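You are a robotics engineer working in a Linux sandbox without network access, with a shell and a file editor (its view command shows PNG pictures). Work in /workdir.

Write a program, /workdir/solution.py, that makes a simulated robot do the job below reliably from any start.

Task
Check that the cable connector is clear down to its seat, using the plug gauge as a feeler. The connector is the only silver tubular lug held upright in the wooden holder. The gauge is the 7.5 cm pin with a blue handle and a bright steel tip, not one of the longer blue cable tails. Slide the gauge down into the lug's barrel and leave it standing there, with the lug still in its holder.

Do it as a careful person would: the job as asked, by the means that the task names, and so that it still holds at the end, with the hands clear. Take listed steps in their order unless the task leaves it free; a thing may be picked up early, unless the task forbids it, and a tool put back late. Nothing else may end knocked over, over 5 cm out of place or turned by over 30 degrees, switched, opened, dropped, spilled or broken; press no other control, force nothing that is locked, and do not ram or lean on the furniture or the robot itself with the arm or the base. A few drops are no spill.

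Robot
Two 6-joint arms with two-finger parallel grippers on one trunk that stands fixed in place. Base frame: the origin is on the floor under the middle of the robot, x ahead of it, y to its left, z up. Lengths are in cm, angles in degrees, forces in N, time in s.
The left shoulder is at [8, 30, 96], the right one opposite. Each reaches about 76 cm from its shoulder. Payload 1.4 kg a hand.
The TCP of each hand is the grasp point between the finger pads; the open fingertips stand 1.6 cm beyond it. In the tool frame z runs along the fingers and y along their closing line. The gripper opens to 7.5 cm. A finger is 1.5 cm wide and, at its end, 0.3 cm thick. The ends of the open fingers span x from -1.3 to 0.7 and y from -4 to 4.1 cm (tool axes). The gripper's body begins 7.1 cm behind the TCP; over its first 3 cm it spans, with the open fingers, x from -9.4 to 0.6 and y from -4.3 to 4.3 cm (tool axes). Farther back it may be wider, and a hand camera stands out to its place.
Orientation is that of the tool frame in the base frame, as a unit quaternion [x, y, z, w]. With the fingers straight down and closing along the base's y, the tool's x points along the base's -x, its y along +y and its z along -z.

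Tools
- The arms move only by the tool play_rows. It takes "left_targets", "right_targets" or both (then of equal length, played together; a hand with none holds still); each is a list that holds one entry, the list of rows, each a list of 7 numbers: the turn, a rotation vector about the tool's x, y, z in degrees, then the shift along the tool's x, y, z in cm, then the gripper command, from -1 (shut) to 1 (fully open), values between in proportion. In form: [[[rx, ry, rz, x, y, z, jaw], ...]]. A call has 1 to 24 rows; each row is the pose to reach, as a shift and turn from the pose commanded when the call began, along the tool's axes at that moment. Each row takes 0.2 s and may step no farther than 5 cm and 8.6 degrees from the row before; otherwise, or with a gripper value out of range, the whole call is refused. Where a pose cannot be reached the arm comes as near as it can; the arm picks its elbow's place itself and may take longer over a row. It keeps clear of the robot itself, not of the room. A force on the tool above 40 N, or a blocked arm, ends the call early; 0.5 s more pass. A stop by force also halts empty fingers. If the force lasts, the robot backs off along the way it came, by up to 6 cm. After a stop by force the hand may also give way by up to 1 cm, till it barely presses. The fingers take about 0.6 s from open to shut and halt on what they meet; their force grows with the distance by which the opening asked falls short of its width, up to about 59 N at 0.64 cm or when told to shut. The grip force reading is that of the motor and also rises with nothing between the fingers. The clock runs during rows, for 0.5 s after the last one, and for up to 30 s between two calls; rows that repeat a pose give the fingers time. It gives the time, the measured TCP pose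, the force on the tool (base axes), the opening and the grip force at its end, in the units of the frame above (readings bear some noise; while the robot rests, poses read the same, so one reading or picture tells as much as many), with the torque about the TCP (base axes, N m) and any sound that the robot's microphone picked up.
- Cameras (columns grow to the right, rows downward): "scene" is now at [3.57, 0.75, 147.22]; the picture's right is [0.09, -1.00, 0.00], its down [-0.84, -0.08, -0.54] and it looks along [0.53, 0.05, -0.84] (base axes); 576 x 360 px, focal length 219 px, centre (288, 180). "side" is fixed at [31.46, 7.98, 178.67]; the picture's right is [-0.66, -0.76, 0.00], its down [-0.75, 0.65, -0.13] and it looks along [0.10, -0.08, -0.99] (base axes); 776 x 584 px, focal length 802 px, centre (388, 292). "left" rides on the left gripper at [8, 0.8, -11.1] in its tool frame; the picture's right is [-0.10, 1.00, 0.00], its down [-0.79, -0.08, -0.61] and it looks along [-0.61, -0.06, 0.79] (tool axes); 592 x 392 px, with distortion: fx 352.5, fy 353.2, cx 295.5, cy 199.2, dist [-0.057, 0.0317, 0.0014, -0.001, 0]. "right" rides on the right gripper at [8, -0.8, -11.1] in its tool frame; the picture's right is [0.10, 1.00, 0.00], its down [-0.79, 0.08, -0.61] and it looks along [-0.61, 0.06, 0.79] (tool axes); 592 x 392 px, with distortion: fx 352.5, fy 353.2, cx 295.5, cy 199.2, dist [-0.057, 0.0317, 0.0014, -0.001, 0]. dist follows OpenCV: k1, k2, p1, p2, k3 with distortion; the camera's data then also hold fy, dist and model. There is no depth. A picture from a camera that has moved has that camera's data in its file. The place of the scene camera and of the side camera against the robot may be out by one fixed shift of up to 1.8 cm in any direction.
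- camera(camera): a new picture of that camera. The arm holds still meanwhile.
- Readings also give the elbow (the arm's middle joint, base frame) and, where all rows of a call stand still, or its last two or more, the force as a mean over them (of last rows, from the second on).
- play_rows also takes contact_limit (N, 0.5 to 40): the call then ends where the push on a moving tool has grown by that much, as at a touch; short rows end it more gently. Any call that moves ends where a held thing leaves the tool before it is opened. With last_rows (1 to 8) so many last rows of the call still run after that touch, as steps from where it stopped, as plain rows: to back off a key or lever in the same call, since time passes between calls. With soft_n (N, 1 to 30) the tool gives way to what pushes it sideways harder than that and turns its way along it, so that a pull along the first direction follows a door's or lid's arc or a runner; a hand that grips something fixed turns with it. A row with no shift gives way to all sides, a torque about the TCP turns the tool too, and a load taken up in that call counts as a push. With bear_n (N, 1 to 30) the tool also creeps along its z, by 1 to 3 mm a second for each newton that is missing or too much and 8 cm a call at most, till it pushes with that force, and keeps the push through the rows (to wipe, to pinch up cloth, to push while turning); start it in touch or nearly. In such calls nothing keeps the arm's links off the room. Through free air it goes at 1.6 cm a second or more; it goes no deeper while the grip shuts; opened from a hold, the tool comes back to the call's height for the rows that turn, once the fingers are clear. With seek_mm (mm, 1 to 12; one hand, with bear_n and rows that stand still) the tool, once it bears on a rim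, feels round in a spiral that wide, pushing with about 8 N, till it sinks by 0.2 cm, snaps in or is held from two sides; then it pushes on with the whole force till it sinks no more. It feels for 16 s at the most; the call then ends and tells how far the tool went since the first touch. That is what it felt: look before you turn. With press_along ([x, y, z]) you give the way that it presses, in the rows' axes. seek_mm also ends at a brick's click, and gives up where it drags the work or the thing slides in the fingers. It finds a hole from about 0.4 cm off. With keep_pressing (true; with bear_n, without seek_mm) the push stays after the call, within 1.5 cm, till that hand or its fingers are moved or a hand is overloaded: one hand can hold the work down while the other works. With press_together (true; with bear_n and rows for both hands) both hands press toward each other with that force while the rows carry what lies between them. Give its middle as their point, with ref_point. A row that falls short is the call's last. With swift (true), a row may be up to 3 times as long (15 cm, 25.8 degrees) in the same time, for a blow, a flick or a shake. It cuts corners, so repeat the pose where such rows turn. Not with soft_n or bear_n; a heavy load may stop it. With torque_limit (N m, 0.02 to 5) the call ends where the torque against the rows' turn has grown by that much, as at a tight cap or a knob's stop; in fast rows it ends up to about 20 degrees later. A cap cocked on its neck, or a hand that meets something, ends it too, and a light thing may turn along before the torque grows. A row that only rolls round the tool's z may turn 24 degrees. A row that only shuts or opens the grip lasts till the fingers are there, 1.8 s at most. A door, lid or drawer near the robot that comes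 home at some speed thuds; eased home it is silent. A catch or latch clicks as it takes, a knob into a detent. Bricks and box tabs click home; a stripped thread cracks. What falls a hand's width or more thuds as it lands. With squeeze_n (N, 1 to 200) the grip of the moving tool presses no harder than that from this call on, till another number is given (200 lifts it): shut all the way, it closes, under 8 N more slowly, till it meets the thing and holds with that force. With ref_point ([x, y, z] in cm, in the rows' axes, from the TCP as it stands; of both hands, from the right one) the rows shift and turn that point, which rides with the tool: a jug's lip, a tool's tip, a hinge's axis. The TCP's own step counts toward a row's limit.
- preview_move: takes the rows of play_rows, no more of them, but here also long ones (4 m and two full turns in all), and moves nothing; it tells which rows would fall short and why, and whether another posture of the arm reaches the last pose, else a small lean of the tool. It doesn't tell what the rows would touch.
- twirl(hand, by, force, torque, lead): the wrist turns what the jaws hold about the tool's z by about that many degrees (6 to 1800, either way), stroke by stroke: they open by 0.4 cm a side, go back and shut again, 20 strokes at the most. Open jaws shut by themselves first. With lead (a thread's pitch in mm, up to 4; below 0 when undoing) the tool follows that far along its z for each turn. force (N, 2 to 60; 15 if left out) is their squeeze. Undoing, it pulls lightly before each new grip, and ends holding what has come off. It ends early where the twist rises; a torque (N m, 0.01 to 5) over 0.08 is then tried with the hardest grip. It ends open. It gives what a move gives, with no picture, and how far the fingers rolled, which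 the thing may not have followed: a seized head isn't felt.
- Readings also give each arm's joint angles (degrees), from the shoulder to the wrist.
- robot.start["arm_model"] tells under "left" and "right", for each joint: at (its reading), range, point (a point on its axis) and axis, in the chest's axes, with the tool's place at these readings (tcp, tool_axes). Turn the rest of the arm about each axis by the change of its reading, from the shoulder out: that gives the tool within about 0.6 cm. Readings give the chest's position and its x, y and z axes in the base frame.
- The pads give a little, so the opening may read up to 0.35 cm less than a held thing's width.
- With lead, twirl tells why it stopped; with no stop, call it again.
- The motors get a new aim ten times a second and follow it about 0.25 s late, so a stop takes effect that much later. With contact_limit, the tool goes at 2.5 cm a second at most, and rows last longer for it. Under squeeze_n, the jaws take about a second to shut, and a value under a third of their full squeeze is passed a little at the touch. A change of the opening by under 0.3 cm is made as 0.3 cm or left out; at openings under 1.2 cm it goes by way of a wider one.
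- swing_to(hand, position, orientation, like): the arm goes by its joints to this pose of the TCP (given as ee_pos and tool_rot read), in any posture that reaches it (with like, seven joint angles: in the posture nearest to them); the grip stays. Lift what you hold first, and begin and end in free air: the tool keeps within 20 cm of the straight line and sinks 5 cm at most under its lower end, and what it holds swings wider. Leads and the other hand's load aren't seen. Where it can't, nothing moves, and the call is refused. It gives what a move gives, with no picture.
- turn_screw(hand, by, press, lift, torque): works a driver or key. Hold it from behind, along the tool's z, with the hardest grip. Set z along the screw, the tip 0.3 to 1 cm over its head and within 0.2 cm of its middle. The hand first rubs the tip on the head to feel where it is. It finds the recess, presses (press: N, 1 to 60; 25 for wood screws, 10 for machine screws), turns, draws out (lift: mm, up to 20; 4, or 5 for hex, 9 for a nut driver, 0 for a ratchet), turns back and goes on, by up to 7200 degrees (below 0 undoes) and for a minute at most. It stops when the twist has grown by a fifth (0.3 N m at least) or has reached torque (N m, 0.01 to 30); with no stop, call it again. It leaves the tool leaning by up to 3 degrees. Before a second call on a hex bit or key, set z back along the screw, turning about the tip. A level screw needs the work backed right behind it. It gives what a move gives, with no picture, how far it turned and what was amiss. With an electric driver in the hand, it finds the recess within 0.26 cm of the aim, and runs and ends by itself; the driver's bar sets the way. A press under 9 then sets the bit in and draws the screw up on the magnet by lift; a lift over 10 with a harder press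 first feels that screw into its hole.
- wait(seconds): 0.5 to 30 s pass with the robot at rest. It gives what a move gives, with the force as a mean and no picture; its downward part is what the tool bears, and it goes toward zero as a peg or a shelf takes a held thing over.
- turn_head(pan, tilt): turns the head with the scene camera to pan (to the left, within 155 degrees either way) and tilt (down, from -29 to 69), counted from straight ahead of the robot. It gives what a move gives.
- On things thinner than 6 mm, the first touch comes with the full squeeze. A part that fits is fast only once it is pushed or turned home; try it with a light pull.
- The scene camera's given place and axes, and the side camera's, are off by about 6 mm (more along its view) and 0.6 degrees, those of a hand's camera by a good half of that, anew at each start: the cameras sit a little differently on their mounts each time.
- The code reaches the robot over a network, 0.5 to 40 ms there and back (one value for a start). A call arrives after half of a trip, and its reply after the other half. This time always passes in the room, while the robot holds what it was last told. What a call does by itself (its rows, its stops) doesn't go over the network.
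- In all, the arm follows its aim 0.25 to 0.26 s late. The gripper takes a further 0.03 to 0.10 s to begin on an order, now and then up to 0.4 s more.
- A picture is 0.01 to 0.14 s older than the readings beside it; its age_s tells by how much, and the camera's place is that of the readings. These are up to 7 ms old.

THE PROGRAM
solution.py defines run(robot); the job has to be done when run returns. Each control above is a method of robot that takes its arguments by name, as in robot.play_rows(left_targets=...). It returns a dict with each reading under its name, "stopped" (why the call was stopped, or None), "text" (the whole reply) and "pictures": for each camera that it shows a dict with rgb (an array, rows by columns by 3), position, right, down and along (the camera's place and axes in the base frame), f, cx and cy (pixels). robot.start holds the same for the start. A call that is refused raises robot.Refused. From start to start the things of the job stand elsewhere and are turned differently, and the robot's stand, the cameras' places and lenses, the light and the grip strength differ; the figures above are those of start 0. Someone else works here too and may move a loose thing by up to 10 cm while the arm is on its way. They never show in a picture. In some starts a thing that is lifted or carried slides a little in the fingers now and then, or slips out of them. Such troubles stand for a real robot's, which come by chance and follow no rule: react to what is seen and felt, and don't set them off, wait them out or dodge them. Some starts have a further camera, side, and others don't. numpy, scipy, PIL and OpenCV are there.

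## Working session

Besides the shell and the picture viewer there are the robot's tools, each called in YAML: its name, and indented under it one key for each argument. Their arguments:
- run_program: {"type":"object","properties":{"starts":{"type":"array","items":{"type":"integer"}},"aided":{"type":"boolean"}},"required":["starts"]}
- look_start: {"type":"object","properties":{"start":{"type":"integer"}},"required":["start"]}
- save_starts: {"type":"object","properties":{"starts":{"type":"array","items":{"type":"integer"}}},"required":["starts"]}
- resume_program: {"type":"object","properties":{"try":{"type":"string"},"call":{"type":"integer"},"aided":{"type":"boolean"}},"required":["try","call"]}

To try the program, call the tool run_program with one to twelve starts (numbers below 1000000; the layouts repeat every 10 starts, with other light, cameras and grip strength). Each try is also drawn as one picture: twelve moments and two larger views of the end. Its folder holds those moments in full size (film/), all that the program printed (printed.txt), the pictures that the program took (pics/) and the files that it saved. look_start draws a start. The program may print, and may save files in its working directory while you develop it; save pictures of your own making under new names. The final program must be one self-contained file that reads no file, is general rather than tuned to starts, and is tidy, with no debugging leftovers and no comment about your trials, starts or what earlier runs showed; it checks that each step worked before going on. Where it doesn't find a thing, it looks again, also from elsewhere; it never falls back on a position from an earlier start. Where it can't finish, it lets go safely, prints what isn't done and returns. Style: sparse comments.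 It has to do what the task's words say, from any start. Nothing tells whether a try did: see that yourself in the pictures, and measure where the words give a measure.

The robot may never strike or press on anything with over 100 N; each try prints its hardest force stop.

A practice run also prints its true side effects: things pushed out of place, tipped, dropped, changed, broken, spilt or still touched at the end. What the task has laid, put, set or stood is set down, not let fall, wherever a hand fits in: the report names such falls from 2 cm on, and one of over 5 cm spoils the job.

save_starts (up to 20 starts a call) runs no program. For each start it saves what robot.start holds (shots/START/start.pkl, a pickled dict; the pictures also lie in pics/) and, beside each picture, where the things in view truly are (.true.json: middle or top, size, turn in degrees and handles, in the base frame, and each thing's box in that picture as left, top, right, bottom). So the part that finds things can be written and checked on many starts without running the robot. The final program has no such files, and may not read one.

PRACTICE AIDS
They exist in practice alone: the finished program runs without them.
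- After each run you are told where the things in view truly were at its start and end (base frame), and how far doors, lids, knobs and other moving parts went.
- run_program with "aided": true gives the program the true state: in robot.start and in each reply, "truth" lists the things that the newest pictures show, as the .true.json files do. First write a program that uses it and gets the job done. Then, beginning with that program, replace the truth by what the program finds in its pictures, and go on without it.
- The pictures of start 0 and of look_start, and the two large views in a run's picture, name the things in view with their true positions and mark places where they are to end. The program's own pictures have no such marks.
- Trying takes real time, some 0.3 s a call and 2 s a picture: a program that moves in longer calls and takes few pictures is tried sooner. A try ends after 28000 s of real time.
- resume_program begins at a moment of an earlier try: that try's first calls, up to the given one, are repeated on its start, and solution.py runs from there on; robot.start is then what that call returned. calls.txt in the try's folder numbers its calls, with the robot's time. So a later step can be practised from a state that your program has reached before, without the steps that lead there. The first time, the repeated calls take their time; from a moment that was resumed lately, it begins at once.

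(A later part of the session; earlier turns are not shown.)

```bash
cd /workdir; cat src/a_geom.py src/b1_scene.py
```

```text
from functools import cache

import cv2
import numpy as np
from scipy import ndimage
from scipy.sparse.csgraph import dijkstra
from scipy.spatial.transform import Rotation

HANDS = ("left", "right")
UP = np.array([0.0, 0.0, 1.0])
OPEN, EMPTY = 7.5, 0.25
SAFE, HEADROOM = 2.2, 5.2
CAMERA, CAMERA_SLANT = np.array([8.0, 0.0, -11.1]), 37.7
BENCH_GUESS = 84.0

# The holder's frame lies on the bench under its middle, x toward the lug.
HOLDER = np.array([12.0, 5.0, 3.0])
CORNERS = HOLDER * [(x, y, z) for x in (-0.5, 0.5) for y in (-0.5, 0.5) for z in (0, 1)]
FOOT_HEIGHT, FOOT_INSET = 0.8, 0.1
RIM = np.array([3.0, 0.0, 7.7])
BARREL_RADIUS, BORE_DEPTH, LUG_PLAY = 0.8, 3.0, 0.9
HANDLE_LENGTH, HANDLE_RADIUS, PIN_LENGTH, PIN_RADIUS = 3.9, 0.57, 3.6, 0.29
TIP = np.array([HANDLE_LENGTH / 2 + PIN_LENGTH, 0, 0])
GRIP_ON_GAUGE, GRIP_ON_TOOL = np.array([0.3, 0, 0]), np.array([0, 0, 1.1])
PICK_OPENING, RELEASE_OPENING = 3.0, 4.0
ATTEMPTS = 7
HOVER, LIFT = 3.0, 4.0 * UP
STAGING = (2.0, 5.0)
WATCH_RANGES = (26, 29, 32, 36, 41, 46)
WOOD, BRIGHT, BLUE = np.eye(3)


# ---------------------------------------------------------------- geometry

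def unit(v):
    return v / np.linalg.norm(v, axis=-1, keepdims=True)


def wrap(degrees):
    return (degrees + 180) % 360 - 180


def heading(degrees):
    return np.array([np.cos(np.radians(degrees)), np.sin(np.radians(degrees)), 0.0])


def bearing(v):
    return np.degrees(np.arctan2(v[1], v[0]))


def turn(vector):
    return Rotation.from_rotvec(np.reshape(vector, (-1, 3)), degrees=True).as_matrix().reshape(np.shape(vector) + (3,))


def turn_of(matrix):
    return Rotation.from_matrix(matrix).as_rotvec(degrees=True)


def about(axis, degrees):
    return turn(np.multiply.outer(degrees, np.eye(3)["xyz".index(axis)]))


def pose(rotation=np.eye(3), position=(0, 0, 0)):
    rotation, position = np.asarray(rotation), np.asarray(position, float)
    T = np.zeros(np.broadcast_shapes(rotation.shape[:-2], position.shape[:-1]) + (4, 4))
    T[..., :3, :3], T[..., :3, 3], T[..., 3, 3] = rotation, position, 1
    return T


def place(T, points):
    return np.asarray(points) @ np.swapaxes(T[..., :3, :3], -1, -2) + (
        T[..., None, :3, 3] if T.ndim > 2 else T[:3, 3])


def shifted(T, by):
    return pose(position=by) @ T


def straight(A, B, count):
    s = np.linspace(0, 1, count + 1)[1:, None]
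    return pose(turn(s * turn_of(B[:3, :3] @ A[:3, :3].T)) @ A[:3, :3], (1 - s) * A[:3, 3] + s * B[:3, 3])


def grid(*values):
    return [a.ravel().astype(float) for a in np.meshgrid(*values, indexing="ij")]


def tool_axes(yaw, pitch):
    """Fingers swung from straight down toward the bearing yaw, the camera on the low side."""
    return about("z", yaw) @ about("y", -np.asarray(pitch, float)) @ np.diag([-1.0, 1.0, -1.0])


# ---------------------------------------------------------------- arm model

class Linkage:
    """Closed-form kinematics of one arm, and a cover of spheres for its links."""

    LEVEL = tool_axes(0, 90)
    UPPER_ARM = [(0, 0, z, 4.5) for z in (8, 14, 20, 26)]
    FOREARM = [(2, 0, 4, 5.5), (8, 0, 6, 4), (13, 0, 6, 3.6), (18, 0, 6, 3.6), (24.5, 1.5, 6, 4), (24.5, -1.5, 6, 4)]
    WRIST = [(3.5, 0, 3.5, 3.6), (7.4, 0, 7.5, 4.5)]
    HAND = [(-4.3, 0, z, 3.4) for z in (-11, -14.5, -18)] + [
        (x, y, -8.4, 1.7) for x in (-8.1, -4.3, -0.7) for y in (-3, 0, 3)] + [
        (0.5, 0.3, -13.4, 1), (3, 0.5, -13, 1), (5.5, 0.7, -12.6, 1), (8.7, 0.9, -12, 1.9)]
    FINGER = [(-0.1, 0.2, 1.0, 0.6), (-0.4, 0.3, -0.5, 1.0), (-0.9, 0.5, -2.6, 1.5),
              (-0.9, 1.0, -5.3, 1.9), (-4.0, 1.0, -5.3, 2.0), (-7.8, 1.0, -6.3, 1.7)]

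    def __init__(self, model, chest):
        keep = [0, 1, 3, 4, 5, 6]
        at, axes = np.array(model["at"])[keep], unit(np.array(model["axis"], float)[keep])
        points = np.array(model["point"])[keep] + chest
        T, senses = np.eye(4), []
        for i, angle in enumerate((0, 0, 90, 0, 90, 0)):
            rotation = turn(axes[i] * (angle - at[i]))
            senses.append(np.sign((T[:3, :3] @ axes[i]).sum()))
            step = pose(rotation, points[i] - rotation @ points[i])
            points[i] = place(T, points[i])
            T = T @ step
        centre = np.array([points[4, 0], points[0, 1], points[3, 2]])
        self.base = np.r_[points[0, :2], points[1, 2]]
        self.reach = points[1, 0] - points[0, 0]
        self.upper = points[2, 2] - points[1, 2]
        self.fore = (points[3] - points[2]) * [1, 0, 1]
        self.wrist = centre[0] - points[3, 0]
        self.tcp = place(T, np.array(model["tcp"]) + chest) - centre
        limits = (np.array(model["range"])[keep].T - [0, 0, 90, 0, 90, 0]) * senses
        self.low, self.high = limits.min(0), limits.max(0)

    def frames(self, q):
        a = np.moveaxis(np.asarray(q, float), -1, 0)
        upper = pose(about("z", a[0]), self.base) @ pose(about("y", a[1]), (self.reach, 0, 0))
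        fore = upper @ pose(about("y", a[2]), (0, 0, self.upper))
        wrist = fore @ pose(about("y", a[3]), self.fore)
        tool = wrist @ pose(about("z", a[4]) @ about("x", a[5]), (self.wrist, 0, 0)) @ pose(self.LEVEL, self.tcp)
        return upper, fore, wrist, tool

    def solve(self, T):
        """Joint angles for tool poses, and how far inside their ranges they are (below 0: unreachable)."""
        R = T[..., :3, :3] @ self.LEVEL.T
        w = T[..., :3, 3] - R @ self.tcp - self.base
        yaw = np.degrees(np.arctan2(w[..., 1], w[..., 0]))
        M = about("z", -yaw) @ R
        pitch = np.arctan2(-M[..., 2, 0], M[..., 0, 0])
        r = np.hypot(w[..., 0], w[..., 1]) - self.reach - self.wrist * np.cos(pitch)
        z = w[..., 2] + self.wrist * np.sin(pitch)
        fore = np.linalg.norm(self.fore)
        cosine = (r * r + z * z - self.upper ** 2 - fore ** 2) / (2 * self.upper * fore)
        bend = np.arccos(np.clip(cosine, -1, 1))
        shoulder = np.arctan2(r, z) - np.arctan2(fore * np.sin(bend), self.upper + fore * np.cos(bend))
        elbow = bend - np.arctan2(self.fore[0], self.fore[2])
        q = wrap(np.degrees(np.stack([
            np.radians(yaw), shoulder, elbow, pitch - shoulder - elbow,
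            np.arcsin(np.clip(M[..., 1, 0], -1, 1)), np.arctan2(-M[..., 1, 2], M[..., 1, 1])], -1)))
        margin = np.minimum(q - self.low, self.high - q).min(-1)
        return q, np.minimum(margin, (np.degrees(bend) - 12) / 2)

    def spheres(self, q, opening, extra=()):
        fingers = [(x, side * (y + opening / 2), z, r) for x, y, z, r in self.FINGER for side in (1, -1)]
        parts = [np.array(p, float) for p in (self.UPPER_ARM, self.FOREARM, self.WRIST,
                                              self.HAND + fingers + list(extra))]
        centres = [place(F, p[:, :3]) for F, p in zip(self.frames(q), parts)]
        return np.concatenate(centres, -2), np.concatenate([p[:, 3] for p in parts])


# ---------------------------------------------------------------- pictures

class View:
    def __init__(self, picture):
        rgb = picture["rgb"].astype(np.float32) + 4
        smooth = cv2.GaussianBlur(rgb, (0, 0), 0.8)
        red, green, blue = np.moveaxis(smooth / smooth.sum(-1, keepdims=True), -1, 0)
        self.rgb = cv2.GaussianBlur(rgb, (0, 0), 0.6)
        self.light = smooth.mean(-1)
        self.warm, self.blue = red - green, blue - np.maximum(red, green)
        self.red, self.green = red + blue - 2 * green, green - (red + blue) / 2
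        r, g, b = np.moveaxis(self.rgb, -1, 0)
        self.layers = np.stack([r - g, (r + g + b) / 4, np.clip(400 * (b - (r + g) / 2) / (r + g + b + 30), 0, 80)], -1)
        axes = np.column_stack([picture["right"], picture["down"], picture["along"]])
        self.pose = pose(Rotation.from_matrix(axes).as_matrix(), picture["position"])
        self.focal = np.array([picture["f"], picture.get("fy", picture["f"])])
        self.centre = np.array([picture["cx"], picture["cy"]])
        self.dist = np.array(picture.get("dist", np.zeros(5)), float)
        self.size = np.array(self.rgb.shape[1::-1])

    def bend(self, n):
        k1, k2, p1, p2, k3 = self.dist
        x, y = n[..., 0], n[..., 1]
        r = np.minimum(x * x + y * y, 1.5)
        return n * (r * (k1 + r * (k2 + r * k3)))[..., None] + np.stack(
            [2 * p1 * x * y + p2 * (r + 2 * x * x), p1 * (r + 2 * y * y) + 2 * p2 * x * y], -1)

    def project(self, points, camera=None):
        camera = self.pose if camera is None else camera
        local = (np.asarray(points) - camera[:3, 3]) @ camera[:3, :3]
        n = local[..., :2] / np.maximum(local[..., 2:], 0.5)
        return (n + self.bend(n)) * self.focal + self.centre

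    def rays(self, pixels):
        n = bent = (np.asarray(pixels, float) - self.centre) / self.focal
        for _ in range(5):
            n = bent - self.bend(n)
        return unit(np.concatenate([n, np.ones_like(n[..., :1])], -1)) @ self.pose[:3, :3].T

    def on_level(self, pixels, z):
        rays = self.rays(pixels)
        return self.pose[:3, 3] + rays * (z - self.pose[2, 3]) / np.minimum(rays[..., 2:], -0.02)

    def shows(self, pixels, border=0):
        return np.all((pixels >= border) & (pixels <= self.size - 1 - border), -1)


def sample(image, pixels):
    flat = np.asarray(pixels, np.float32).reshape(-1, 2)[:, ::-1].T
    layers = [ndimage.map_coordinates(layer, flat, order=1, mode="nearest")
              for layer in np.moveaxis(np.atleast_3d(image), -1, 0)]
    return np.stack(layers, -1).reshape(np.shape(pixels)[:-1] + image.shape[2:])


def blobs(mask, least):
    labels, _ = ndimage.label(mask, np.ones((3, 3)))
    found = [np.column_stack(index[::-1]) for index in ndimage.value_indices(labels, ignore_value=0).values()]
    return sorted((b for b in found if len(b) >= least), key=len, reverse=True)


def footprint(points):
    """Middle, bearing, length and width of the rectangle with the same moments."""
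    spread, axes = np.linalg.eigh(np.cov(points[:, :2].T))
    return points.mean(0), bearing(axes[:, 1]), *np.sqrt(12 * np.abs(spread[::-1]))

NOTES=[]  #D
def note(*a): NOTES.append(' '.join(str(round(float(x),2)) if isinstance(x,(float,np.floating)) else str(x) for x in a))  #D


def within_reach(point):
    return 25 < point[0] < 85 and abs(point[1]) < 60


def spot_holder(view, bench):
    found = []
    for level in (0.015, 0.035):
        for blob in blobs(ndimage.binary_opening(view.warm > level), 80):
            points = view.on_level(blob, bench + 1.8)
            middle, yaw, length, width = footprint(points)
            misfit = abs(length - 13.2) / 2.5 + abs(width - 7) / 2.5
            if within_reach(middle) and misfit < 1.6 and np.median(sample(view.warm, blob)) < 0.2:
                (_, _), (a, b), angle = cv2.minAreaRect(points[:, :2].astype(np.float32))
                found.append((misfit, pose(about("z", angle + 90 * (a < b)), (*middle[:2], bench))))
    return min(found, key=lambda f: f[0])[1] if found else None


def spot_handles(view, bench):
    """Blue things on the bench that may be the gauge's handle, the likeliest first."""
    found = []
    for blob in blobs(view.blue > 0.09, 8):
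        strength = sample(view.blue, blob)
        core = blob[strength > max(0.09, 0.5 * strength.max())]
        if len(core) < 6 or strength.max() < 0.12:
            continue
        middle, _, length, width = footprint(view.on_level(core, bench + 0.6))
        if within_reach(middle) and 1.5 < length < 7.5 and width < 2.5:
            found.append((abs(length - HANDLE_LENGTH), middle))
    return [middle for _, middle in sorted(found, key=lambda f: f[0])]


class BenchMap:
    """The bare part of the bench top, and the bearing of its depth direction."""

    def __init__(self, view, bench):
        x, y = np.meshgrid(np.arange(25, 90, 0.5), np.arange(-60, 60, 0.5), indexing="ij")
        self.cells = np.stack([x, y, np.full_like(x, bench)], -1)
        pixels = view.project(self.cells)
        top = (np.abs(sample(view.green, pixels) - 0.044) < 0.036) & (sample(view.warm, pixels) < 0)
        top &= view.shows(pixels)
        if top.sum() < 2000:
            raise Trouble("the bench top is not in view")
        light = sample(view.light, pixels)
        top &= np.abs(np.log(light / np.median(light[top]))) < 0.45
        for speck in blobs(~top, 1):
            top[speck[:, 1], speck[:, 0]] = len(speck) < 25
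        self.bare, self.blue = ndimage.binary_opening(top, iterations=2), sample(view.blue, pixels) > 0.09
        edge = x[self.bare.argmax(0), 0][60:180]
        self.yaw = -np.degrees(np.arctan(np.median(edge[60:] - edge[:60]) / 30))

    def berths(self, vacated, holder):
        """Poses for the gauge to lie in, and how much bare bench there is around it and the fingers behind it."""
        on_bench = np.cumsum(self.bare, 0) > 0
        freed = on_bench & (np.linalg.norm((self.cells - vacated)[..., :2], axis=-1) < 5)
        tails = ndimage.binary_dilation(self.blue & on_bench & ~freed, iterations=8)  # their bare ends hardly show
        bare = (self.bare | freed) & ~tails
        bare &= np.any(np.abs(place(np.linalg.inv(holder), self.cells)) > HOLDER / 2 + 1, axis=-1)
        room = ndimage.distance_transform_edt(np.pad(bare, 1))[1:-1, 1:-1] / 2
        spots = self.cells[::3, ::6][room[::3, ::6] > 2.5] + HANDLE_RADIUS * UP
        gauges = pose(about("z", np.arange(0, 360, 15)), spots[:, None]).reshape(-1, 4, 4)
        probes = place(gauges, [(-3, 0, 0), (0, 0, 0), TIP]) - self.cells[0, 0]
        rooms = (sample(room, 2 * probes[..., 1::-1]) + (0, 0, 2)).min(1)
        return gauges[rooms > 2.5], rooms[rooms > 2.5]


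def spot_crimper(view, bench, yaw):
    """The crimper's frame lies under the red handle of its valve."""
    body = np.zeros(view.warm.shape, np.float32)
    for blob in blobs(ndimage.binary_opening(view.warm > 0.11), 30):
        middle = view.on_level(blob.mean(0), bench + 9)
        body[blob[:, 1], blob[:, 0]] = middle[0] < 105 and abs(middle[1]) < 50
    score = np.where(cv2.blur(body, (41, 41)) > 0.12, view.red, 0)
    if score.max() < 0.25:
        return None
    handle = max(blobs(score > 0.7 * score.max(), 1), key=lambda b: sample(score, b).sum())
    return pose(about("z", yaw), (*view.on_level(handle.mean(0), bench + 9.4)[:2], bench))
```

```bash
cd /workdir; cat src/b2_fit.py src/c_motion.py
```

```text
def peak(values):
    """Where along the last axis the values are largest, to a fraction of a step, and how large."""
    k = values[..., 1:-1].argmax(-1)[..., None] + 1
    a, b, c = (np.take_along_axis(values, k + i, -1)[..., 0] for i in (-1, 0, 1))
    return k[..., 0] + np.clip((c - a) / np.maximum(4 * b - 2 * a - 2 * c, 1e-6), -0.5, 0.5), b


def robust_fit(misfit, weight, spread, scale):
    """Least squares that shrugs off outliers; the unknowns are expected within spread of zero."""
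    x = np.zeros(len(spread))
    stiffness = 1 / np.square(spread)
    for _ in range(4):
        r = misfit(x)
        J = np.column_stack([(misfit(x + 0.01 * e) - r) / 0.01 for e in np.eye(len(x))])
        w = weight / (1 + (r / scale) ** 2) ** 2 / scale ** 2
        x = x - np.linalg.solve(J.T @ (w[:, None] * J) + np.diag(stiffness), J.T @ (w * r) + stiffness * x)
    return x


class Outline:
    """Points on lines of a model, and where a picture shows these lines to be."""

    def __init__(self, view, camera, points, along, outward):
        self.view, self.camera, self.points = view, camera, points
        self.found = view.project(points, camera)
        normals = unit(view.project(points + 0.1 * along, camera) - self.found) @ [[0, 1], [-1, 0]]
        self.scale = (normals * (view.project(points + 0.1 * outward, camera) - self.found)).sum(1) / 0.1
        self.normals = normals * np.sign(self.scale)[:, None]
        self.weight = 1.0 * view.shows(self.found, 3)

    def across(self, image, steps):
        return sample(image, self.found[:, None] + steps[:, None] * self.normals[:, None])

    def seek_edges(self, colour, reach):
        """Each point goes to where the colour falls off most steeply."""
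        steps = np.arange(-reach - 1.5, reach + 1.6, 0.5)
        profile = (self.across(self.view.layers, steps) * np.reshape(colour, (-1, 1, 3))).sum(-1)
        at, drop = peak(profile[:, :-4] - profile[:, 4:])
        self.found += self.normals * (at / 2 - reach - 0.5)[:, None]
        self.weight *= np.clip(drop / max(np.median(drop), 5), 0, 1) ** 2
        return self

    def seek_rod(self, radius):
        """The points go together to the middle between two long edges, whatever the colours there."""
        count = len(self.points)
        profile = np.log(self.across(self.view.rgb, np.arange(-16.75, 16.76, 0.25)) + 15)
        change = ndimage.uniform_filter1d(profile[:, 6:] - profile[:, :-6], 5, axis=0)
        strength = np.sqrt(np.linalg.norm(change, axis=-1))
        first, last = grid(np.arange(-2.5, 2.6, 0.25), np.arange(-7, 7.1, 0.25))
        offsets = np.linspace(first, last, count, axis=1)
        half = radius * np.abs(self.scale)
        left, right, *beside = (sample(strength, np.stack(np.broadcast_arrays(4 * (offsets + d + 16), np.arange(count)), -1))
                                for d in (-half, half, -half - 2, half + 2))
        score = (left + right + np.minimum(left, right) - 0.6 * sum(beside)).mean(1)
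        self.found += self.normals * offsets[score.argmax(), :, None]
        return self

    def misfit(self, motion):
        return ((self.view.project(place(motion, self.points), self.camera) - self.found) * self.normals).sum(1)


def motion_of(x):
    return pose(turn(x[:3]), x[3:])


def holder_edges(view, camera, reach):
    half, middle = HOLDER / 2, HOLDER[2] / 2 * UP
    eye, rows = camera[:3, 3] - middle, []
    for i in range(3):
        j, k = [axis for axis in range(3) if axis != i]
        for a, b in ((1, 1), (1, -1), (-1, 1), (-1, -1)):
            faces = int(a * eye[j] > half[j]) + int(b * eye[k] > half[k])
            if faces == 1 or (faces == 2 and i != 2):
                for s in np.arange(0.3 - half[i], half[i] - 0.25, 0.3):
                    p = np.zeros(3)
                    p[[i, j, k]] = s, a * half[j], b * half[k]
                    if p[2] + half[2] < FOOT_HEIGHT:
                        p[:2] = np.clip(p[:2], FOOT_INSET - half[:2], half[:2] - FOOT_INSET)
                    rows.append((p + middle, np.eye(3)[i], *((p, WOOD) if faces == 1 else (-UP, BRIGHT))))
    *lines, colours = map(np.array, zip(*rows))
    return Outline(view, camera, *lines).seek_edges(colours, reach)


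def refine_on_holder(view, camera):
    first = camera
    for reach in (12, 9, 6, 4, 3, 2, 2):
        edges = holder_edges(view, camera, reach)
        step = motion_of(robust_fit(lambda x: edges.misfit(motion_of(x)), edges.weight / 4,
                                    (2, 2, 2, 1, 1, 1), max(reach / 3, 0.6)))
        camera = np.linalg.inv(step) @ camera
    plausible = np.linalg.norm(turn_of(camera[:3, :3] @ first[:3, :3].T)) < 14
    return camera, np.mean(edges.weight * (np.abs(edges.misfit(step)) < 1)) * plausible


def matches(view, likeness, outline, middle, search, rim):
    """Where the middle of a shape may be, so that it is filled and a rim around it is not; the best first."""
    hull = cv2.convexHull(np.float32(outline))[:, 0]
    inside = cv2.fillConvexPoly(np.zeros((301, 301), np.float32), np.int32(np.round(hull - middle) + 150), 1)
    around = cv2.dilate(inside, np.ones((2 * rim + 1,) * 2)) - inside
    score = cv2.filter2D(np.clip(likeness, 0, 1), -1, inside / max(inside.sum(), 1) - around / max(around.sum(), 1),
                         borderType=cv2.BORDER_CONSTANT)
    pixels = np.stack(np.meshgrid(*map(np.arange, view.size)), -1)
    tops = (score == ndimage.maximum_filter(score, 25)) & (score > 0.25)
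    tops &= np.linalg.norm(pixels - middle, axis=-1) < search
    return pixels[tops][np.argsort(-score[tops])[:3]]


def fit_holder(view, holder, search=130):
    """The camera's pose in the holder's frame, from the block's edges; None if it is not seen."""
    guess = np.linalg.inv(holder) @ view.pose
    middle = view.project(CORNERS.mean(0), guess)
    fits = []
    for pixel in matches(view, view.warm / 0.04, view.project(CORNERS, guess), middle, search, 10):
        seen, expected = view.rays([pixel, middle]) @ holder[:3, :3]
        camera = pose(turn(np.degrees(np.cross(seen, expected))) @ guess[:3, :3], guess[:3, 3])
        fits.append(refine_on_holder(view, camera))
    camera, support = max(fits, key=lambda f: f[1], default=(None, 0))
    note('    holder support',round(support,2))  #D
    return camera if support > 0.4 else None


def ring(radius, count=16):
    return radius * np.array([heading(a) for a in np.arange(count) * 360 / count])


def find_mouth(view, camera, rim):
    """The pixel of a dark bore in a bright ring near the point rim, and its contrast."""
    offsets = np.column_stack(grid(np.arange(-11, 11.1, 0.25), np.arange(-7, 7.1, 0.25)))
    wall, bore = (np.log(sample(view.light, view.project(rim + ring(r), camera) + offsets[:, None]))
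                  for r in (0.66, 0.25))
    contrast = wall.mean(1) - 0.5 * wall.std(1) - bore.mean(1)
    return view.project(rim, camera) + offsets[contrast.argmax()], contrast.max()


def handle_edges(view, camera, reach):
    """The camera is given in the gauge's frame: x toward the tip, the origin in the middle of the handle."""
    eye, axis, half = camera[:3, 3], np.eye(3)[0], HANDLE_LENGTH / 2
    side = unit(np.cross(axis, eye))
    rows = [(s * axis + way * HANDLE_RADIUS * side, axis, way * side)
            for s in np.arange(0.3 - half, half - 0.25, 0.17) for way in (1, -1)]
    for way in (1, -1):
        bulge = np.cross(side, axis) * (-1 if way * eye[0] > half else 1)
        for a in np.radians((-50, -43, -36, 36, 43, 50)):
            rows.append((way * half * axis + HANDLE_RADIUS * (np.sin(a) * side + np.cos(a) * bulge),
                         np.cos(a) * side - np.sin(a) * bulge, way * axis))
    return Outline(view, camera, *map(np.array, zip(*rows))).seek_edges(BLUE, reach)


def pin_middle(view, camera, length):
    axis = np.eye(3)[0]
    points = np.outer(HANDLE_LENGTH / 2 + np.arange(0.4, length - 0.2, 0.1), axis)
    return Outline(view, camera, points, axis, unit(np.cross(axis, camera[:3, 3]))).seek_rod(PIN_RADIUS)


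def fit_gauge(sights, gauge, reaches=(12, 9, 6, 4, 3, 3), tilt=4.0, pin=0.0):
    """The gauge's frame that suits all sights (view, camera pose), and how much of the handle each one shows.

    The blue bleeds outward, and the handle's six sides make its width vary: each sight has a slack for that."""
    for reach in reaches:
        local = [(view, np.linalg.inv(gauge) @ camera) for view, camera in sights]
        handles = [handle_edges(*sight, reach) for sight in local]
        pins = [pin_middle(*sight, pin) for sight in local if pin > 1.5]
        on_side = np.abs(handles[0].points[:, 0]) < HANDLE_LENGTH / 2 - 0.01

        def misfit(x):
            motion = motion_of(x[:6])
            return np.concatenate([h.misfit(motion) + 0.6 + slack * on_side for h, slack in zip(handles, x[6:])]
                                  + [p.misfit(motion) for p in pins])

        weight = np.concatenate([h.weight for h in handles] + [2 * p.weight for p in pins])
        x = robust_fit(misfit, weight, [1e-3, tilt, 4] + [1] * (3 + len(sights)), max(reach / 2.5, 1))
        gauge = gauge @ motion_of(x[:6])
    agreeing = weight * (np.abs(misfit(x)) < 1.5)
    return gauge, agreeing[:len(sights) * len(on_side)].reshape(len(sights), -1).mean(1)


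def stripe(view, gauge, way):
    """How plainly a thin, sharp rod runs on from one end of the handle; stains and shadows are blurred."""
    s, c = np.meshgrid(HANDLE_LENGTH / 2 + np.arange(1.2, 3.2, 0.1), np.arange(-0.45, 0.46, 0.05), indexing="ij")
    colours = sample(view.rgb, view.project(place(gauge, np.stack([way * s, c, 0 * s], -1))))
    profile = np.median(np.log(colours), 0)
    return np.abs(2 * profile[4:-4] - profile[:-8] - profile[8:]).mean()


def handle_rims(gauge):
    ends = [ring(HANDLE_RADIUS) + way * HANDLE_LENGTH / 2 * UP for way in (1, -1)]
    return place(gauge, np.concatenate(ends)[:, ::-1])


def find_gauge(view, bench, near, within):
    """The frame of the lying gauge. A cable tail's blue is longer than the handle, and it has metal at both ends."""
    found = []
    for blob in blobs(view.blue > 0.09, 60):
        strength = sample(view.blue, blob)
        core = blob[strength > 0.5 * np.percentile(strength, 80)]
        middle, yaw, length, _ = footprint(view.on_level(core, bench + HANDLE_RADIUS))
        away, distance = np.linalg.norm((middle - near)[:2]), np.linalg.norm(middle - view.pose[:3, 3])
        if away > within or distance > 35 or not 2.5 < length < 9:
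            continue
        gauge, (support,) = fit_gauge([(view, view.pose)], pose(about("z", yaw), middle), tilt=0.01)
        ends = [stripe(view, gauge, way) for way in (1, -1)]
        beyond = view.project(place(gauge, [0.5 * TIP, -0.5 * TIP]))
        along = unit(beyond[0] - beyond[1])
        fits = support > 0.6 and 0.77 < np.linalg.norm(gauge[:3, 3] - view.pose[:3, 3]) / distance < 1.25
        short = np.ptp(core @ along) < 1.11 * np.ptp(view.project(handle_rims(gauge)) @ along)
        note('    blob',middle,round(length,2),round(_,2),np.array(ends),round(support,2),fits,short,gauge[:3,3])  #D
        if fits and short and view.shows(beyond).all() and max(ends) > max(0.06, 2.2 * min(ends)):
            found.append((away, gauge @ pose(about("z", 180 * np.argmax(ends)))))
    return min(found, key=lambda f: f[0])[1] if found else None


def triangulate(sights, pixels, near):
    A, b = 1e-4 * np.eye(3), 1e-4 * near
    for (view, camera), pixel in zip(sights, pixels):
        ray = camera[:3, :3] @ view.pose[:3, :3].T @ view.rays(pixel)
        across = np.eye(3) - np.outer(ray, ray)
        A, b = A + across, b + across @ camera[:3, 3]
    return np.linalg.solve(A, b)


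def track_gauge(sights, guess, search):
    """The frame of a gauge that is expected near guess and may be partly hidden; None if it is not seen."""
    outline, middle, pixels = handle_rims(guess), guess[:3, 3], []
    for view, camera in sights:
        found = matches(view, view.blue / 0.12, view.project(outline, camera), view.project(middle, camera), search, 5)
        if not len(found):
            return None
        pixels.append(found[0])
    middle = triangulate(sights, pixels, middle)
    discord = np.linalg.norm([view.project(middle, camera) for view, camera in sights] - np.array(pixels), axis=1)
    gauge, support = fit_gauge(sights, pose(guess[:3, :3], middle))
    note('    track',support,discord)  #D
    if support.min() < 0.25 or discord.max() > 6:
        return None
    bare = place(gauge, TIP)[2] - RIM[2] + PIN_LENGTH - 0.3
    return fit_gauge(sights, gauge, (3, 3), pin=min(bare, PIN_LENGTH))[0]


# ---------------------------------------------------------------- motion

class Trouble(Exception):
    """A step did not work out; it may be tried again."""


class Room:
    """What the arms have to keep clear of."""

    CRIMPER = [((-1, -9.5, 0), (18, 28.5, 2.6)), ((3, -8.5, 0), (18, 27, 13)), ((-1, -1, 0), (3, 1, 11.3))]
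    LEVER = ((16.6, -7, 14.5), (-8.2, -7, 26.9), 1.6)

    def __init__(self):
        self.bench = BENCH_GUESS
        self.holder = self.crimper = None

    def clearance(self, centres, radii, with_lug):
        boxes = [(pose(), (-20, -45, 0), (15, 45, 88))]
        rods = [((0, 0, 0), (0, 0, 160), 5)]
        if self.crimper is not None:
            boxes += [(self.crimper, low, high) for low, high in self.CRIMPER]
            rods.append((*place(self.crimper, self.LEVER[:2]), self.LEVER[2]))
        if self.holder is not None:
            boxes.append((self.holder, HOLDER * [-0.5, -0.5, 0], HOLDER * [0.5, 0.5, 1]))
        if self.holder is not None and with_lug:
            rods.append((*place(self.holder, [RIM - 5 * UP, RIM - 0.6 * UP]), 0.9))
        gaps = []
        for T, low, high in boxes:
            local = place(np.linalg.inv(T), centres)
            gaps.append(np.linalg.norm(local - np.clip(local, low, high), axis=-1))
        for a, b, radius in rods:
            along, offset = np.subtract(b, a), centres - a
            s = np.clip(offset @ along / (along @ along), 0, 1)
            gaps.append(np.linalg.norm(offset - s[..., None] * along, axis=-1) - radius)
        return (np.min(gaps, 0) - radii).min(-1)


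def sphere_gap(a, b):
    gaps = np.linalg.norm(a[0][..., :, None, :] - b[0][..., None, :, :], axis=-1)
    return (gaps - a[1][:, None] - b[1]).min((-1, -2))


class Arm:
    def __init__(self, robot, name, readings, room):
        self.robot, self.name, self.readings, self.room = robot, name, readings, room
        self.linkage = Linkage(readings["arm_model"][name], np.array(readings["chest position"]))
        self.aim, self.aim_known = self.pose, True
        self.opening = OPEN
        self.grasp = None  # the tool in the frame of the gauge, while it is held
        self.failed = []  # tool poses at the bench that did not get the gauge
        self.other = None
        self.rng = np.random.default_rng(0)

    @property
    def pose(self):
        rotation = Rotation.from_quat(self.readings[self.name + "_tool_rot"]).as_matrix()
        return pose(rotation, self.readings[self.name + "_ee_pos"])

    @property
    def width(self):
        return self.readings[self.name + "_grip_width"]

    @property
    def holding(self):
        return self.grasp is not None and 0.75 < self.width < 1.4

    def spheres(self, T, opening=None, loaded=True):
        load = []
        if loaded and self.grasp is not None:
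            load = [(*place(np.linalg.inv(self.grasp), (s, 0, 0)), 0.7) for s in (-1.4, 2, 3.5, 5)]
        return self.linkage.spheres(self.linkage.solve(T)[0], self.opening if opening is None else opening, load)

    def rate(self, T, opening=None, headroom=0.0, alone=False, at_lug=False):
        """Joint margin and clearance of tool poses; the fingers are to stay headroom over the bench."""
        centres, radii = self.spheres(T, opening, not at_lug)
        n, tips = len(Linkage.UPPER_ARM), radii < 1.6
        over = centres[..., 2] - radii - self.room.bench
        gaps = [self.room.clearance(centres, radii, not at_lug), over[..., ~tips].min(-1),
                sphere_gap((centres[..., :n, :], radii[:n]), (centres[..., 12:, :], radii[12:]))]
        if headroom:
            gaps.append(over.min(-1) - headroom + SAFE)
        if not alone:
            gaps.append(sphere_gap((centres, radii), self.other.spheres(self.other.pose)))
        return self.linkage.solve(T)[1], np.min(gaps, 0)

    def order(self, control, aim, **arguments):
        try:
            reply = control(**arguments)
        except self.robot.Refused as refusal:
            raise Trouble(f"a move of the {self.name} arm was refused: {refusal}") from refusal
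        self.readings.update(reply)
        self.aim = aim
        if reply["stopped"]:
            self.aim, self.aim_known = self.pose, False
            raise Trouble(f"the {self.name} arm was stopped: {reply['stopped']}")

    def play(self, poses):
        poses = np.concatenate([poses, [poses[-1]] * 2])
        for start in range(0, len(poses), 24):
            part = poses[start:start + 24]
            steps = np.linalg.inv(self.aim) @ part
            jaw = np.full((len(part), 1), 2 * self.opening / OPEN - 1)
            rows = np.hstack([turn_of(steps[:, :3, :3]), steps[:, :3, 3], jaw])
            laden = self.width > EMPTY
            self.order(self.robot.play_rows, part[-1], **{self.name + "_targets": [rows.tolist()]})
            if self.grasp is not None and laden and self.width <= EMPTY:
                raise Trouble("the gauge has left the fingers")

    @staticmethod
    def rows_between(A, B, pace):
        distance = np.linalg.norm(B[:3, 3] - A[:3, 3])
        angle = np.linalg.norm(turn_of(B[:3, :3] @ A[:3, :3].T))
        return straight(A, B, int(max(distance / pace, angle / min(7.5, 3 * pace)) + 1))

    def line(self, T, pace=1.0):
        self.play(self.rows_between(self.aim, T, pace))

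    def grip(self, opening):
        self.opening = opening
        self.play(self.aim[None])

    def draw_back(self, by):
        self.line(pose(self.aim[:3, :3], self.pose[:3, 3] + by))

    def settle(self, goal, within, tries, focus=(0, 0, 0)):
        """Moves the aim by what the measured pose lacks at the tool's point focus: the joints sag and stick."""
        for _ in range(tries):
            now = self.pose
            off, twist = place(goal, focus) - place(now, focus), turn_of(goal[:3, :3] @ now[:3, :3].T)
            off[2] -= np.clip(off[2], -0.35, 0.35)
            twist *= np.linalg.norm(twist) > 1.3
            if np.linalg.norm(off) < within and not twist.any():
                return
            if np.linalg.norm(self.aim[:3, 3] - now[:3, 3]) > 2.5:
                raise Trouble(f"the {self.name} hand is held up")
            pivot = place(self.aim, focus)
            self.line(pose(turn(twist), pivot + off) @ shifted(self.aim, -pivot))
            note('      settle',place(self.pose,focus)-place(goal,focus),turn_of(goal[:3,:3]@self.pose[:3,:3].T))  #D

    def sink(self, onto, farthest, focus=(0, 0, 0)):
        """Lowers the point focus along the plumb line through onto, till it stalls; tells whether it did."""
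        heights = [self.pose[2, 3]]
        while heights[0] - heights[-1] < farthest:
            lead = heights[-1] - self.aim[2, 3]
            if len(heights) > 3 and (lead > 1.8 or (lead > 0.85 and heights[-4] - heights[-1] < 0.3)):
                self.line(shifted(self.aim, 0.5 * UP))
                return True
            drift = np.clip(0.6 * (onto - place(self.pose, focus)), -0.15, 0.15)
            free = len(heights) < 3 or heights[-3] - heights[-1] > 0.15 or lead < 0.3
            self.line(shifted(self.aim, (*drift[:2] * free, -0.33)))
            heights.append(self.pose[2, 3])
            note('      sink',place(self.pose,focus)-onto,self.aim[:3,3]-self.pose[:3,3],self.readings[self.name+'_force'])  #D
        return False

    def waypoints(self, ends):
        """Poses to go by: backed off from the ends, and scattered about the way between them."""
        backed = [shifted(T, d * np.array(way)) for T in ends for d in (3, 7)
                  for way in (UP, -T[:3, 2], (-1, 0, 0), UP - T[:3, 2], UP - (1, 0, 0))]
        s, spread = self.rng.uniform(0, 1, (2, 400, 1))
        qa, qb = self.linkage.solve(ends)[0]
        joints = (1 - s) * qa + s * qb + self.rng.normal(size=(400, 6)) * spread * [12, 14, 14, 18, 18, 22]
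        by_joints = self.linkage.frames(joints)[3]
        offsets = spread * self.rng.normal((-4, 0, 5), (6, 5, 5), (400, 3))
        by_shift = pose(by_joints[:, :3, :3], (1 - s) * ends[0, :3, 3] + s * ends[1, :3, 3] + offsets)
        return np.concatenate([backed, self.rng.permutation(np.concatenate([by_joints, by_shift]))])

    def route(self, goal, widening):
        """Straight moves through free air; from a tight start or goal the clearance has to grow by widening."""
        ends = np.array([self.aim, goal])
        margins, gaps = self.rate(ends, headroom=HEADROOM)

        def spare(poses):
            margin, gap = self.rate(poses, headroom=HEADROOM)
            away = np.linalg.norm(poses[:, None, :3, 3] - ends[:, :3, 3], axis=-1)
            return np.minimum(margin - np.minimum(1.5, (margins + widening * away).min(1)) + 0.5,
                              gap - np.minimum(SAFE, (gaps + widening * away).min(1)) + 0.3)

        @cache
        def free(i, j):
            path = self.rows_between(nodes[i], nodes[j], 1.2)
            joints = np.vstack([q[i], self.linkage.solve(path)[0]])
            return spare(path).min() > 0 and np.abs(np.diff(joints, axis=0)).max() < 15

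        nodes = self.waypoints(ends)
        nodes = np.concatenate([ends, nodes[spare(nodes) > 0.6][:160]])
        q, p = self.linkage.solve(nodes)[0], nodes[:, :3, 3]
        length = np.linalg.norm(p[:, None] - p, axis=-1) + np.abs(q[:, None] - q).max(-1) / 4
        cost = length * (1 + length / 15) + 2
        if self.grasp is not None:
            stray = np.maximum(p[:, 2] - p[:2, 2].max(), 0) + np.maximum(p[:2, 0].min() - p[:, 0], 0)
            cost += stray[:, None] + stray
        for _ in range(400):
            total, before = dijkstra(cost, indices=0, return_predecessors=True)
            if np.isinf(total[1]):
                break
            chain = [1]
            while chain[0] != 0:
                chain.insert(0, before[chain[0]])
            blocked = [(i, j) for i, j in zip(chain, chain[1:]) if not free(i, j)]
            for i, j in blocked:
                cost[i, j] = cost[j, i] = 0
            if not blocked:
                short = [0]
                while short[-1] != 1:
                    short.append(next(j for j in chain[::-1] if free(short[-1], j)))
                return list(nodes[short])
        note('    no route',self.name,widening,margins,gaps)  #D
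        return None

    def travel(self, goal, opening=None):
        wanted = self.opening if opening is None else opening
        self.opening = max(self.opening, wanted)
        chain = next(filter(None, (self.route(goal, widening) for widening in (0.35, 0.2, 0.12, 0.03))), None)
        self.opening = wanted
        if not chain:
            raise Trouble(f"there is no free way for the {self.name} arm")
        pace = 3.0 if self.grasp is None else 2.0
        self.play(np.concatenate([self.rows_between(a, b, pace) for a, b in zip(chain, chain[1:])]))

    def park_pose(self):
        side = 1 if self.name == "left" else -1
        return pose(tool_axes(20 * side, 35), (30, 40 * side, self.room.bench + 18))

    def park(self):
        """Rows count from the last aim, which a stop leaves unknown; here in free air it is set anew."""
        goal = self.park_pose()
        if self.grasp is None and np.linalg.norm(self.aim - goal) > 0.5:
            self.travel(goal)
        if self.grasp is None and not self.aim_known:
            self.aim_known = True
            self.order(self.robot.swing_to, goal, hand=self.name, position=goal[:3, 3].tolist(),
                       orientation=Rotation.from_matrix(goal[:3, :3]).as_quat().tolist(),
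                       like=list(self.readings[self.name + "_joint angles"]))

    def look(self):
        return View(self.robot.camera(camera=self.name)["pictures"][self.name])
```

```bash
cd /workdir; cat src/d_plan.py; cat dev/wrap.py dev/e4.py dev/e7.py dev/fault.sh
```

```text
# ---------------------------------------------------------------- planning

def comfort(margin, gap):
    """One figure for how well a pose suits an arm; below 1 it is tight."""
    return np.minimum(np.minimum(margin / 3, gap / 1.8), 3)


def looking_at(target, azimuth, dip, distance, off_axis):
    """Tool poses from which the hand camera sees target along the given bearing and dip."""
    R = tool_axes(azimuth, 90 - CAMERA_SLANT + off_axis - dip)
    sight = (about("z", azimuth) @ about("y", dip))[..., 0]
    return pose(R, target - sight * distance[..., None] - R @ CAMERA)


def framing(tools, points):
    """By how many degrees the points keep inside the hand camera's picture and clear of the open fingers."""
    local = place(np.linalg.inv(tools @ pose(about("y", -CAMERA_SLANT), CAMERA)), points)
    down, aside = np.degrees(np.arctan2([local[..., 0], np.abs(local[..., 1])], local[..., 2]))
    return np.min([29 - down, down + 19, 39 - aside, np.maximum(down - 9, 14.5 - aside)], axis=(0, -1))


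def plan_looks(arm, points, dip_wanted):
    """Up to two poses, with their merit, from which the hand camera shows the points."""
    target = points.mean(0)
    outward = bearing(target - arm.linkage.base)
    azimuth, dip, distance, off_axis = grid(outward + np.arange(-45, 46, 15), (28, 36, 45, 55), (25, 28, 32), (13, 17))
    tools = looking_at(target, azimuth, dip, distance, off_axis)
    ease = comfort(*arm.rate(tools, OPEN, headroom=7, alone=True))
    merit = (1.5 * np.minimum(ease, 2.2) + np.minimum(framing(tools, points), 5) / 3
             - np.abs(dip - dip_wanted) / 12 - distance / 8 - np.abs(azimuth - outward) / 60)
    looks = []
    while len(looks) < 2 and np.any(ease > 1):
        k = np.argmax(merit - 100 * (ease <= 1))
        looks.append((merit[k], tools[k]))
        ease[np.abs(azimuth - azimuth[k]) < 25] = 0
    return looks


def grasps(flips, pitches, rolls):
    """Tool poses in the gauge's frame, and how awkward they are."""
    flip, pitch, roll = grid(flips, pitches, rolls)
    R = about("x", roll) @ tool_axes(180 - flip, pitch)
    return pose(R, GRIP_ON_GAUGE - R @ GRIP_ON_TOOL), np.abs(roll) / 8 + np.abs(pitch - pitches[0]) / 14


# For the insertion the tip points to the camera's side and a little ahead: a nearly level hand then holds it upright.
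FINAL_GRASPS = grasps([0], (-16, -13, -19), (0, -4, 4, -8, 8))
ANY_GRASPS = grasps((0, 180), (10, -20, -10, 0, 20, 30, 40, 48), (0, -5, 5, -10, 10, -15, 15))
FEW_FINAL_GRASPS, FEW_GRASPS = grasps([0], [-16], (0, -8, 8)), grasps((0, 180), (10, 30), [0])


def at_bench(arm, tools):
    """Comfort of tool poses that take or leave the gauge, with the way down to them."""
    poses = np.array([shifted(tools, height * UP) for height in (0, HOVER + 1)])
    ease = comfort(*arm.rate(poses, PICK_OPENING, alone=True)).min(0)
    for failed in arm.failed:
        same = np.linalg.norm(tools[..., :3, :3] - failed[:3, :3], axis=(-1, -2)) < 0.45
        ease = np.where(same & (np.linalg.norm(tools[..., :3, 3] - failed[:3, 3], axis=-1) < 2.5), np.minimum(ease, 0.45), ease)
    return ease


def best_grasp(arm, gauge, options):
    tools, awkward = options
    ease = at_bench(arm, gauge @ tools)
    k = np.argmax(np.where(ease < 1, ease - 10, ease - awkward))
    return tools[k], ease[k]


def plan_set_down(arm, takers, options, gauges, rooms):
    """One of the poses for the lying gauge, with the arm's grasp there, from which a taker can take it well."""
    tools, awkward = options
    rolls = np.array([0, -10, 10, -20, 20])
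    leaving = pose(about("x", rolls)) @ arm.grasp
    plans = []
    for taker in takers:
        reachable = taker.linkage.solve(gauges[:, None] @ tools)[1].max(1) > 3
        reachable &= arm.linkage.solve(gauges[:, None] @ leaving)[1].max(1) > 2
        if not reachable.any():
            continue
        places = gauges[reachable]
        taking = (at_bench(taker, places[:, None] @ tools) - awkward / 3).max(1)
        giving = at_bench(arm, places[:, None] @ leaving) - np.abs(rolls) / 30
        ease = np.minimum(taking, giving.max(1))
        way = sum(np.linalg.norm(places[:, :3, 3] - T[:3, 3], axis=-1) for T in (arm.pose, arm.room.holder))
        merit = ease + taking / 3 + np.minimum(rooms[reachable], 6) / 2 - way / 50
        k = np.argmax(merit - 100 * (ease <= 0.7))
        note('   set down',taker.name,places[k,:3,3],bearing(places[k,:3,0]),taking[k],giving[k],rooms[reachable][k],merit[k],len(places))  #D
        if ease[k] > 0.7:
            plans.append((merit[k], places[k], leaving[giving[k].argmax()]))
    return max(plans, key=lambda plan: plan[0])[1:] if plans else None


def upright(rim, facing, height, short=0.0):
    """The gauge's frame with its tip height over the rim, or short of that; the hand points along facing."""
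    R = about("z", facing + 180) @ about("y", 90)
    return pose(R, rim + np.multiply.outer(height + TIP[0], UP) + np.asarray(short)[..., None] * R[..., 2])


def plan_insertion(arm, grasp):
    """Merit, the best bearing for the hand at the lug, and two poses from which the other hand watches."""
    holder, watcher = arm.room.holder, arm.other
    rim = place(holder, RIM)
    facings = np.arange(-130, 131, 10.0)
    tools = upright(rim, facings[:, None], *np.transpose([STAGING, (1.2, 0), (-BORE_DEPTH, 0)])) @ grasp
    ease = comfort(*arm.rate(tools, 2.0, alone=True, at_lug=True)).min(1)
    azimuth, dip, distance, off_axis = grid(np.arange(-120, 121, 10), (20, 26, 32), WATCH_RANGES, (1, 4))
    posts = looking_at(rim, azimuth, dip, distance, off_axis)
    margin, gap = watcher.rate(posts, OPEN, headroom=HEADROOM, alone=True)
    framed = framing(posts, place(holder, [*CORNERS, RIM + 9 * UP]))
    usable = (comfort(margin, gap) > 1) & (framed > 0)
    azimuth, dip, distance, posts, margin, gap, framed = (
        a[usable] for a in (azimuth, dip, distance, posts, margin, gap, framed))
    centres, radii = watcher.spheres(posts, OPEN)
    quality = np.minimum(framed, 6) / 4 - np.interp(distance, (26, 32, 46), (0, 0.5, 5)) - np.abs(dip - 26) / 25
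    spread = np.interp(np.abs(azimuth[:, None] - azimuth), (25, 40, 70), (-1.5, 1.3, 2.3), left=-np.inf)
    best = (-np.inf, None, None)
    for k in np.flatnonzero((ease > 0.7) & usable.any()):
        between = sphere_gap((centres[:, None], radii), arm.spheres(tools[k], RELEASE_OPENING)).min(1)
        fit = comfort(margin, np.minimum(gap, between))
        hidden = np.abs(wrap(azimuth - facings[k])) < 70
        merit = np.where((fit < 1) | hidden, -np.inf, np.minimum(fit, 2.2) + quality)
        pairs = (merit[:, None] + merit) / 2 + spread
        i, j = np.unravel_index(pairs.argmax(), pairs.shape)
        score = 3 * ease[k] + pairs[i, j]
        if score > best[0]:
            best = (score, facings[k], posts[[i, j]])
            said=(facings[k],ease[k],azimuth[[i,j]],dip[[i,j]],distance[[i,j]],fit[[i,j]],framed[[i,j]])  #D
    note('   insertion',arm.name,best[0],*(said if best[1] is not None else ()))  #D
    return best


import pickle, time as _time
np.set_printoptions(precision=2, suppress=True, linewidth=170)
class Rec:
    def __init__(s, r): s.r=r; s.start=r.start; s.Refused=r.Refused; s.log=[('start',{},r.start)]
    def __getattr__(s, n):
        def f(**k):
            o=getattr(s.r,n)(**k); s.log.append((n,k,o)); return o
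        return f
    def save(s): pickle.dump(s.log,open('log.pkl','wb'))
_run=run
def run(robot):
    robot=Rec(robot)
    try: _run(robot)
    finally:
        robot.save(); open('notes.txt','w').write('\n'.join(NOTES)+'\n')
        print([n for n in NOTES if n.startswith('TROUBLE')])
# fault injection, chosen by the gauge's true start place + a table (dev only)
FAULT=[None]
_run=run
_locate=Job.locate_gauge; _survey=Job.survey_holder; _travel=Arm.travel; _pick=Job.pick; _insert=Job.insert
DONE=set()
def once(k):
    if k in FAULT and k not in DONE:
        DONE.add(k); note('FAULT',k); return True
    return False
def locate(self):
    g=_locate(self)
    if once('gauge_moved'):
        g=pose(about('z',35)@g[:3,:3],g[:3,3]+[-4,7,0])
    if once('gauge_moved_small'):
        g=pose(about('z',-20)@g[:3,:3],g[:3,3]+[2,-3,0])
    return g
Job.locate_gauge=locate
def insert(self,arm):
    if once('holder_moved'):
        self.room.holder=shifted(self.room.holder,(-3,8,0))
    if once('holder_moved_small'):
        self.room.holder=pose(self.room.holder[:3,:3]@about('z',10),self.room.holder[:3,3]+[-1.5,-2.5,0])
    if once('slid'):
        arm.grasp=pose(about('y',9),(0.7,0,0))@arm.grasp
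    return _insert(self,arm)
Job.insert=insert
def pick(self,arm,gauge,options):
    if options is FINAL_GRASPS:
        for k,(deg,by) in dict(slide_a=(10,0.9),slide_b=(-8,-1.0),slide_c=(0,-1.4),slide_d=(16,0)).items():
            if k in FAULT and k not in DONE:
                D=pose(about('y',deg),GRIP_ON_GAUGE+(by,0,0))@pose(position=-GRIP_ON_GAUGE)
                r=_pick(self,arm,gauge,(D@options[0],options[1]))
                if r is None:
                    once(k); arm.grasp=np.linalg.inv(D)@arm.grasp
                return r
    return _pick(self,arm,gauge,options)
Job.pick=pick
def travel(self,goal,opening=None):
    if self.grasp is not None and self.width>0.5:
        for k,frac in (('drop_early',0.3),('drop_late',0.8),('drop_end',1.0)):
            if once(k):
                chain=self.route(goal,0.2)
                P=np.concatenate([self.rows_between(a,b,2.0) for a,b in zip(chain,chain[1:])])
                self.play(P[:max(1,int(len(P)*frac))])
                self.opening=2.5; self.play(self.aim[None]); self.opening=0; self.play(self.aim[None])
    return _travel(self,goal,opening)
Arm.travel=travel
LUGS=np.array([(52,-2.4),(47,4.4),(47,7.5),(47,-26),(52,-16.4),(53.4,-13),(47,-14.8),(52.9,-8),(47,2.5),(62,-5.1)])
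TABLE=TABLE_HERE
def run(robot):
    T=robot.start['truth']
    T=T['things'] if isinstance(T,dict) else T
    lug=[t for t in T if t['name']=='large aluminium cable lug'][0]['centre'][:2]
    FAULT[:]=TABLE[int(np.linalg.norm(LUGS-lug,axis=1).argmin())]
    robot=Rec(robot)
    try: _run(robot)
    finally:
        robot.save(); open('notes.txt','w').write('\n'.join(NOTES)+'\n')
        print([n for n in NOTES if n.startswith(('TROUBLE','FAULT','   AGAIN'))])
cd /workdir
(cat src/*.py dev/wrap.py; sed "s/TABLE_HERE/$1/" dev/e7.py) > solution.py
python -c "import ast;ast.parse(open('solution.py').read())"
```

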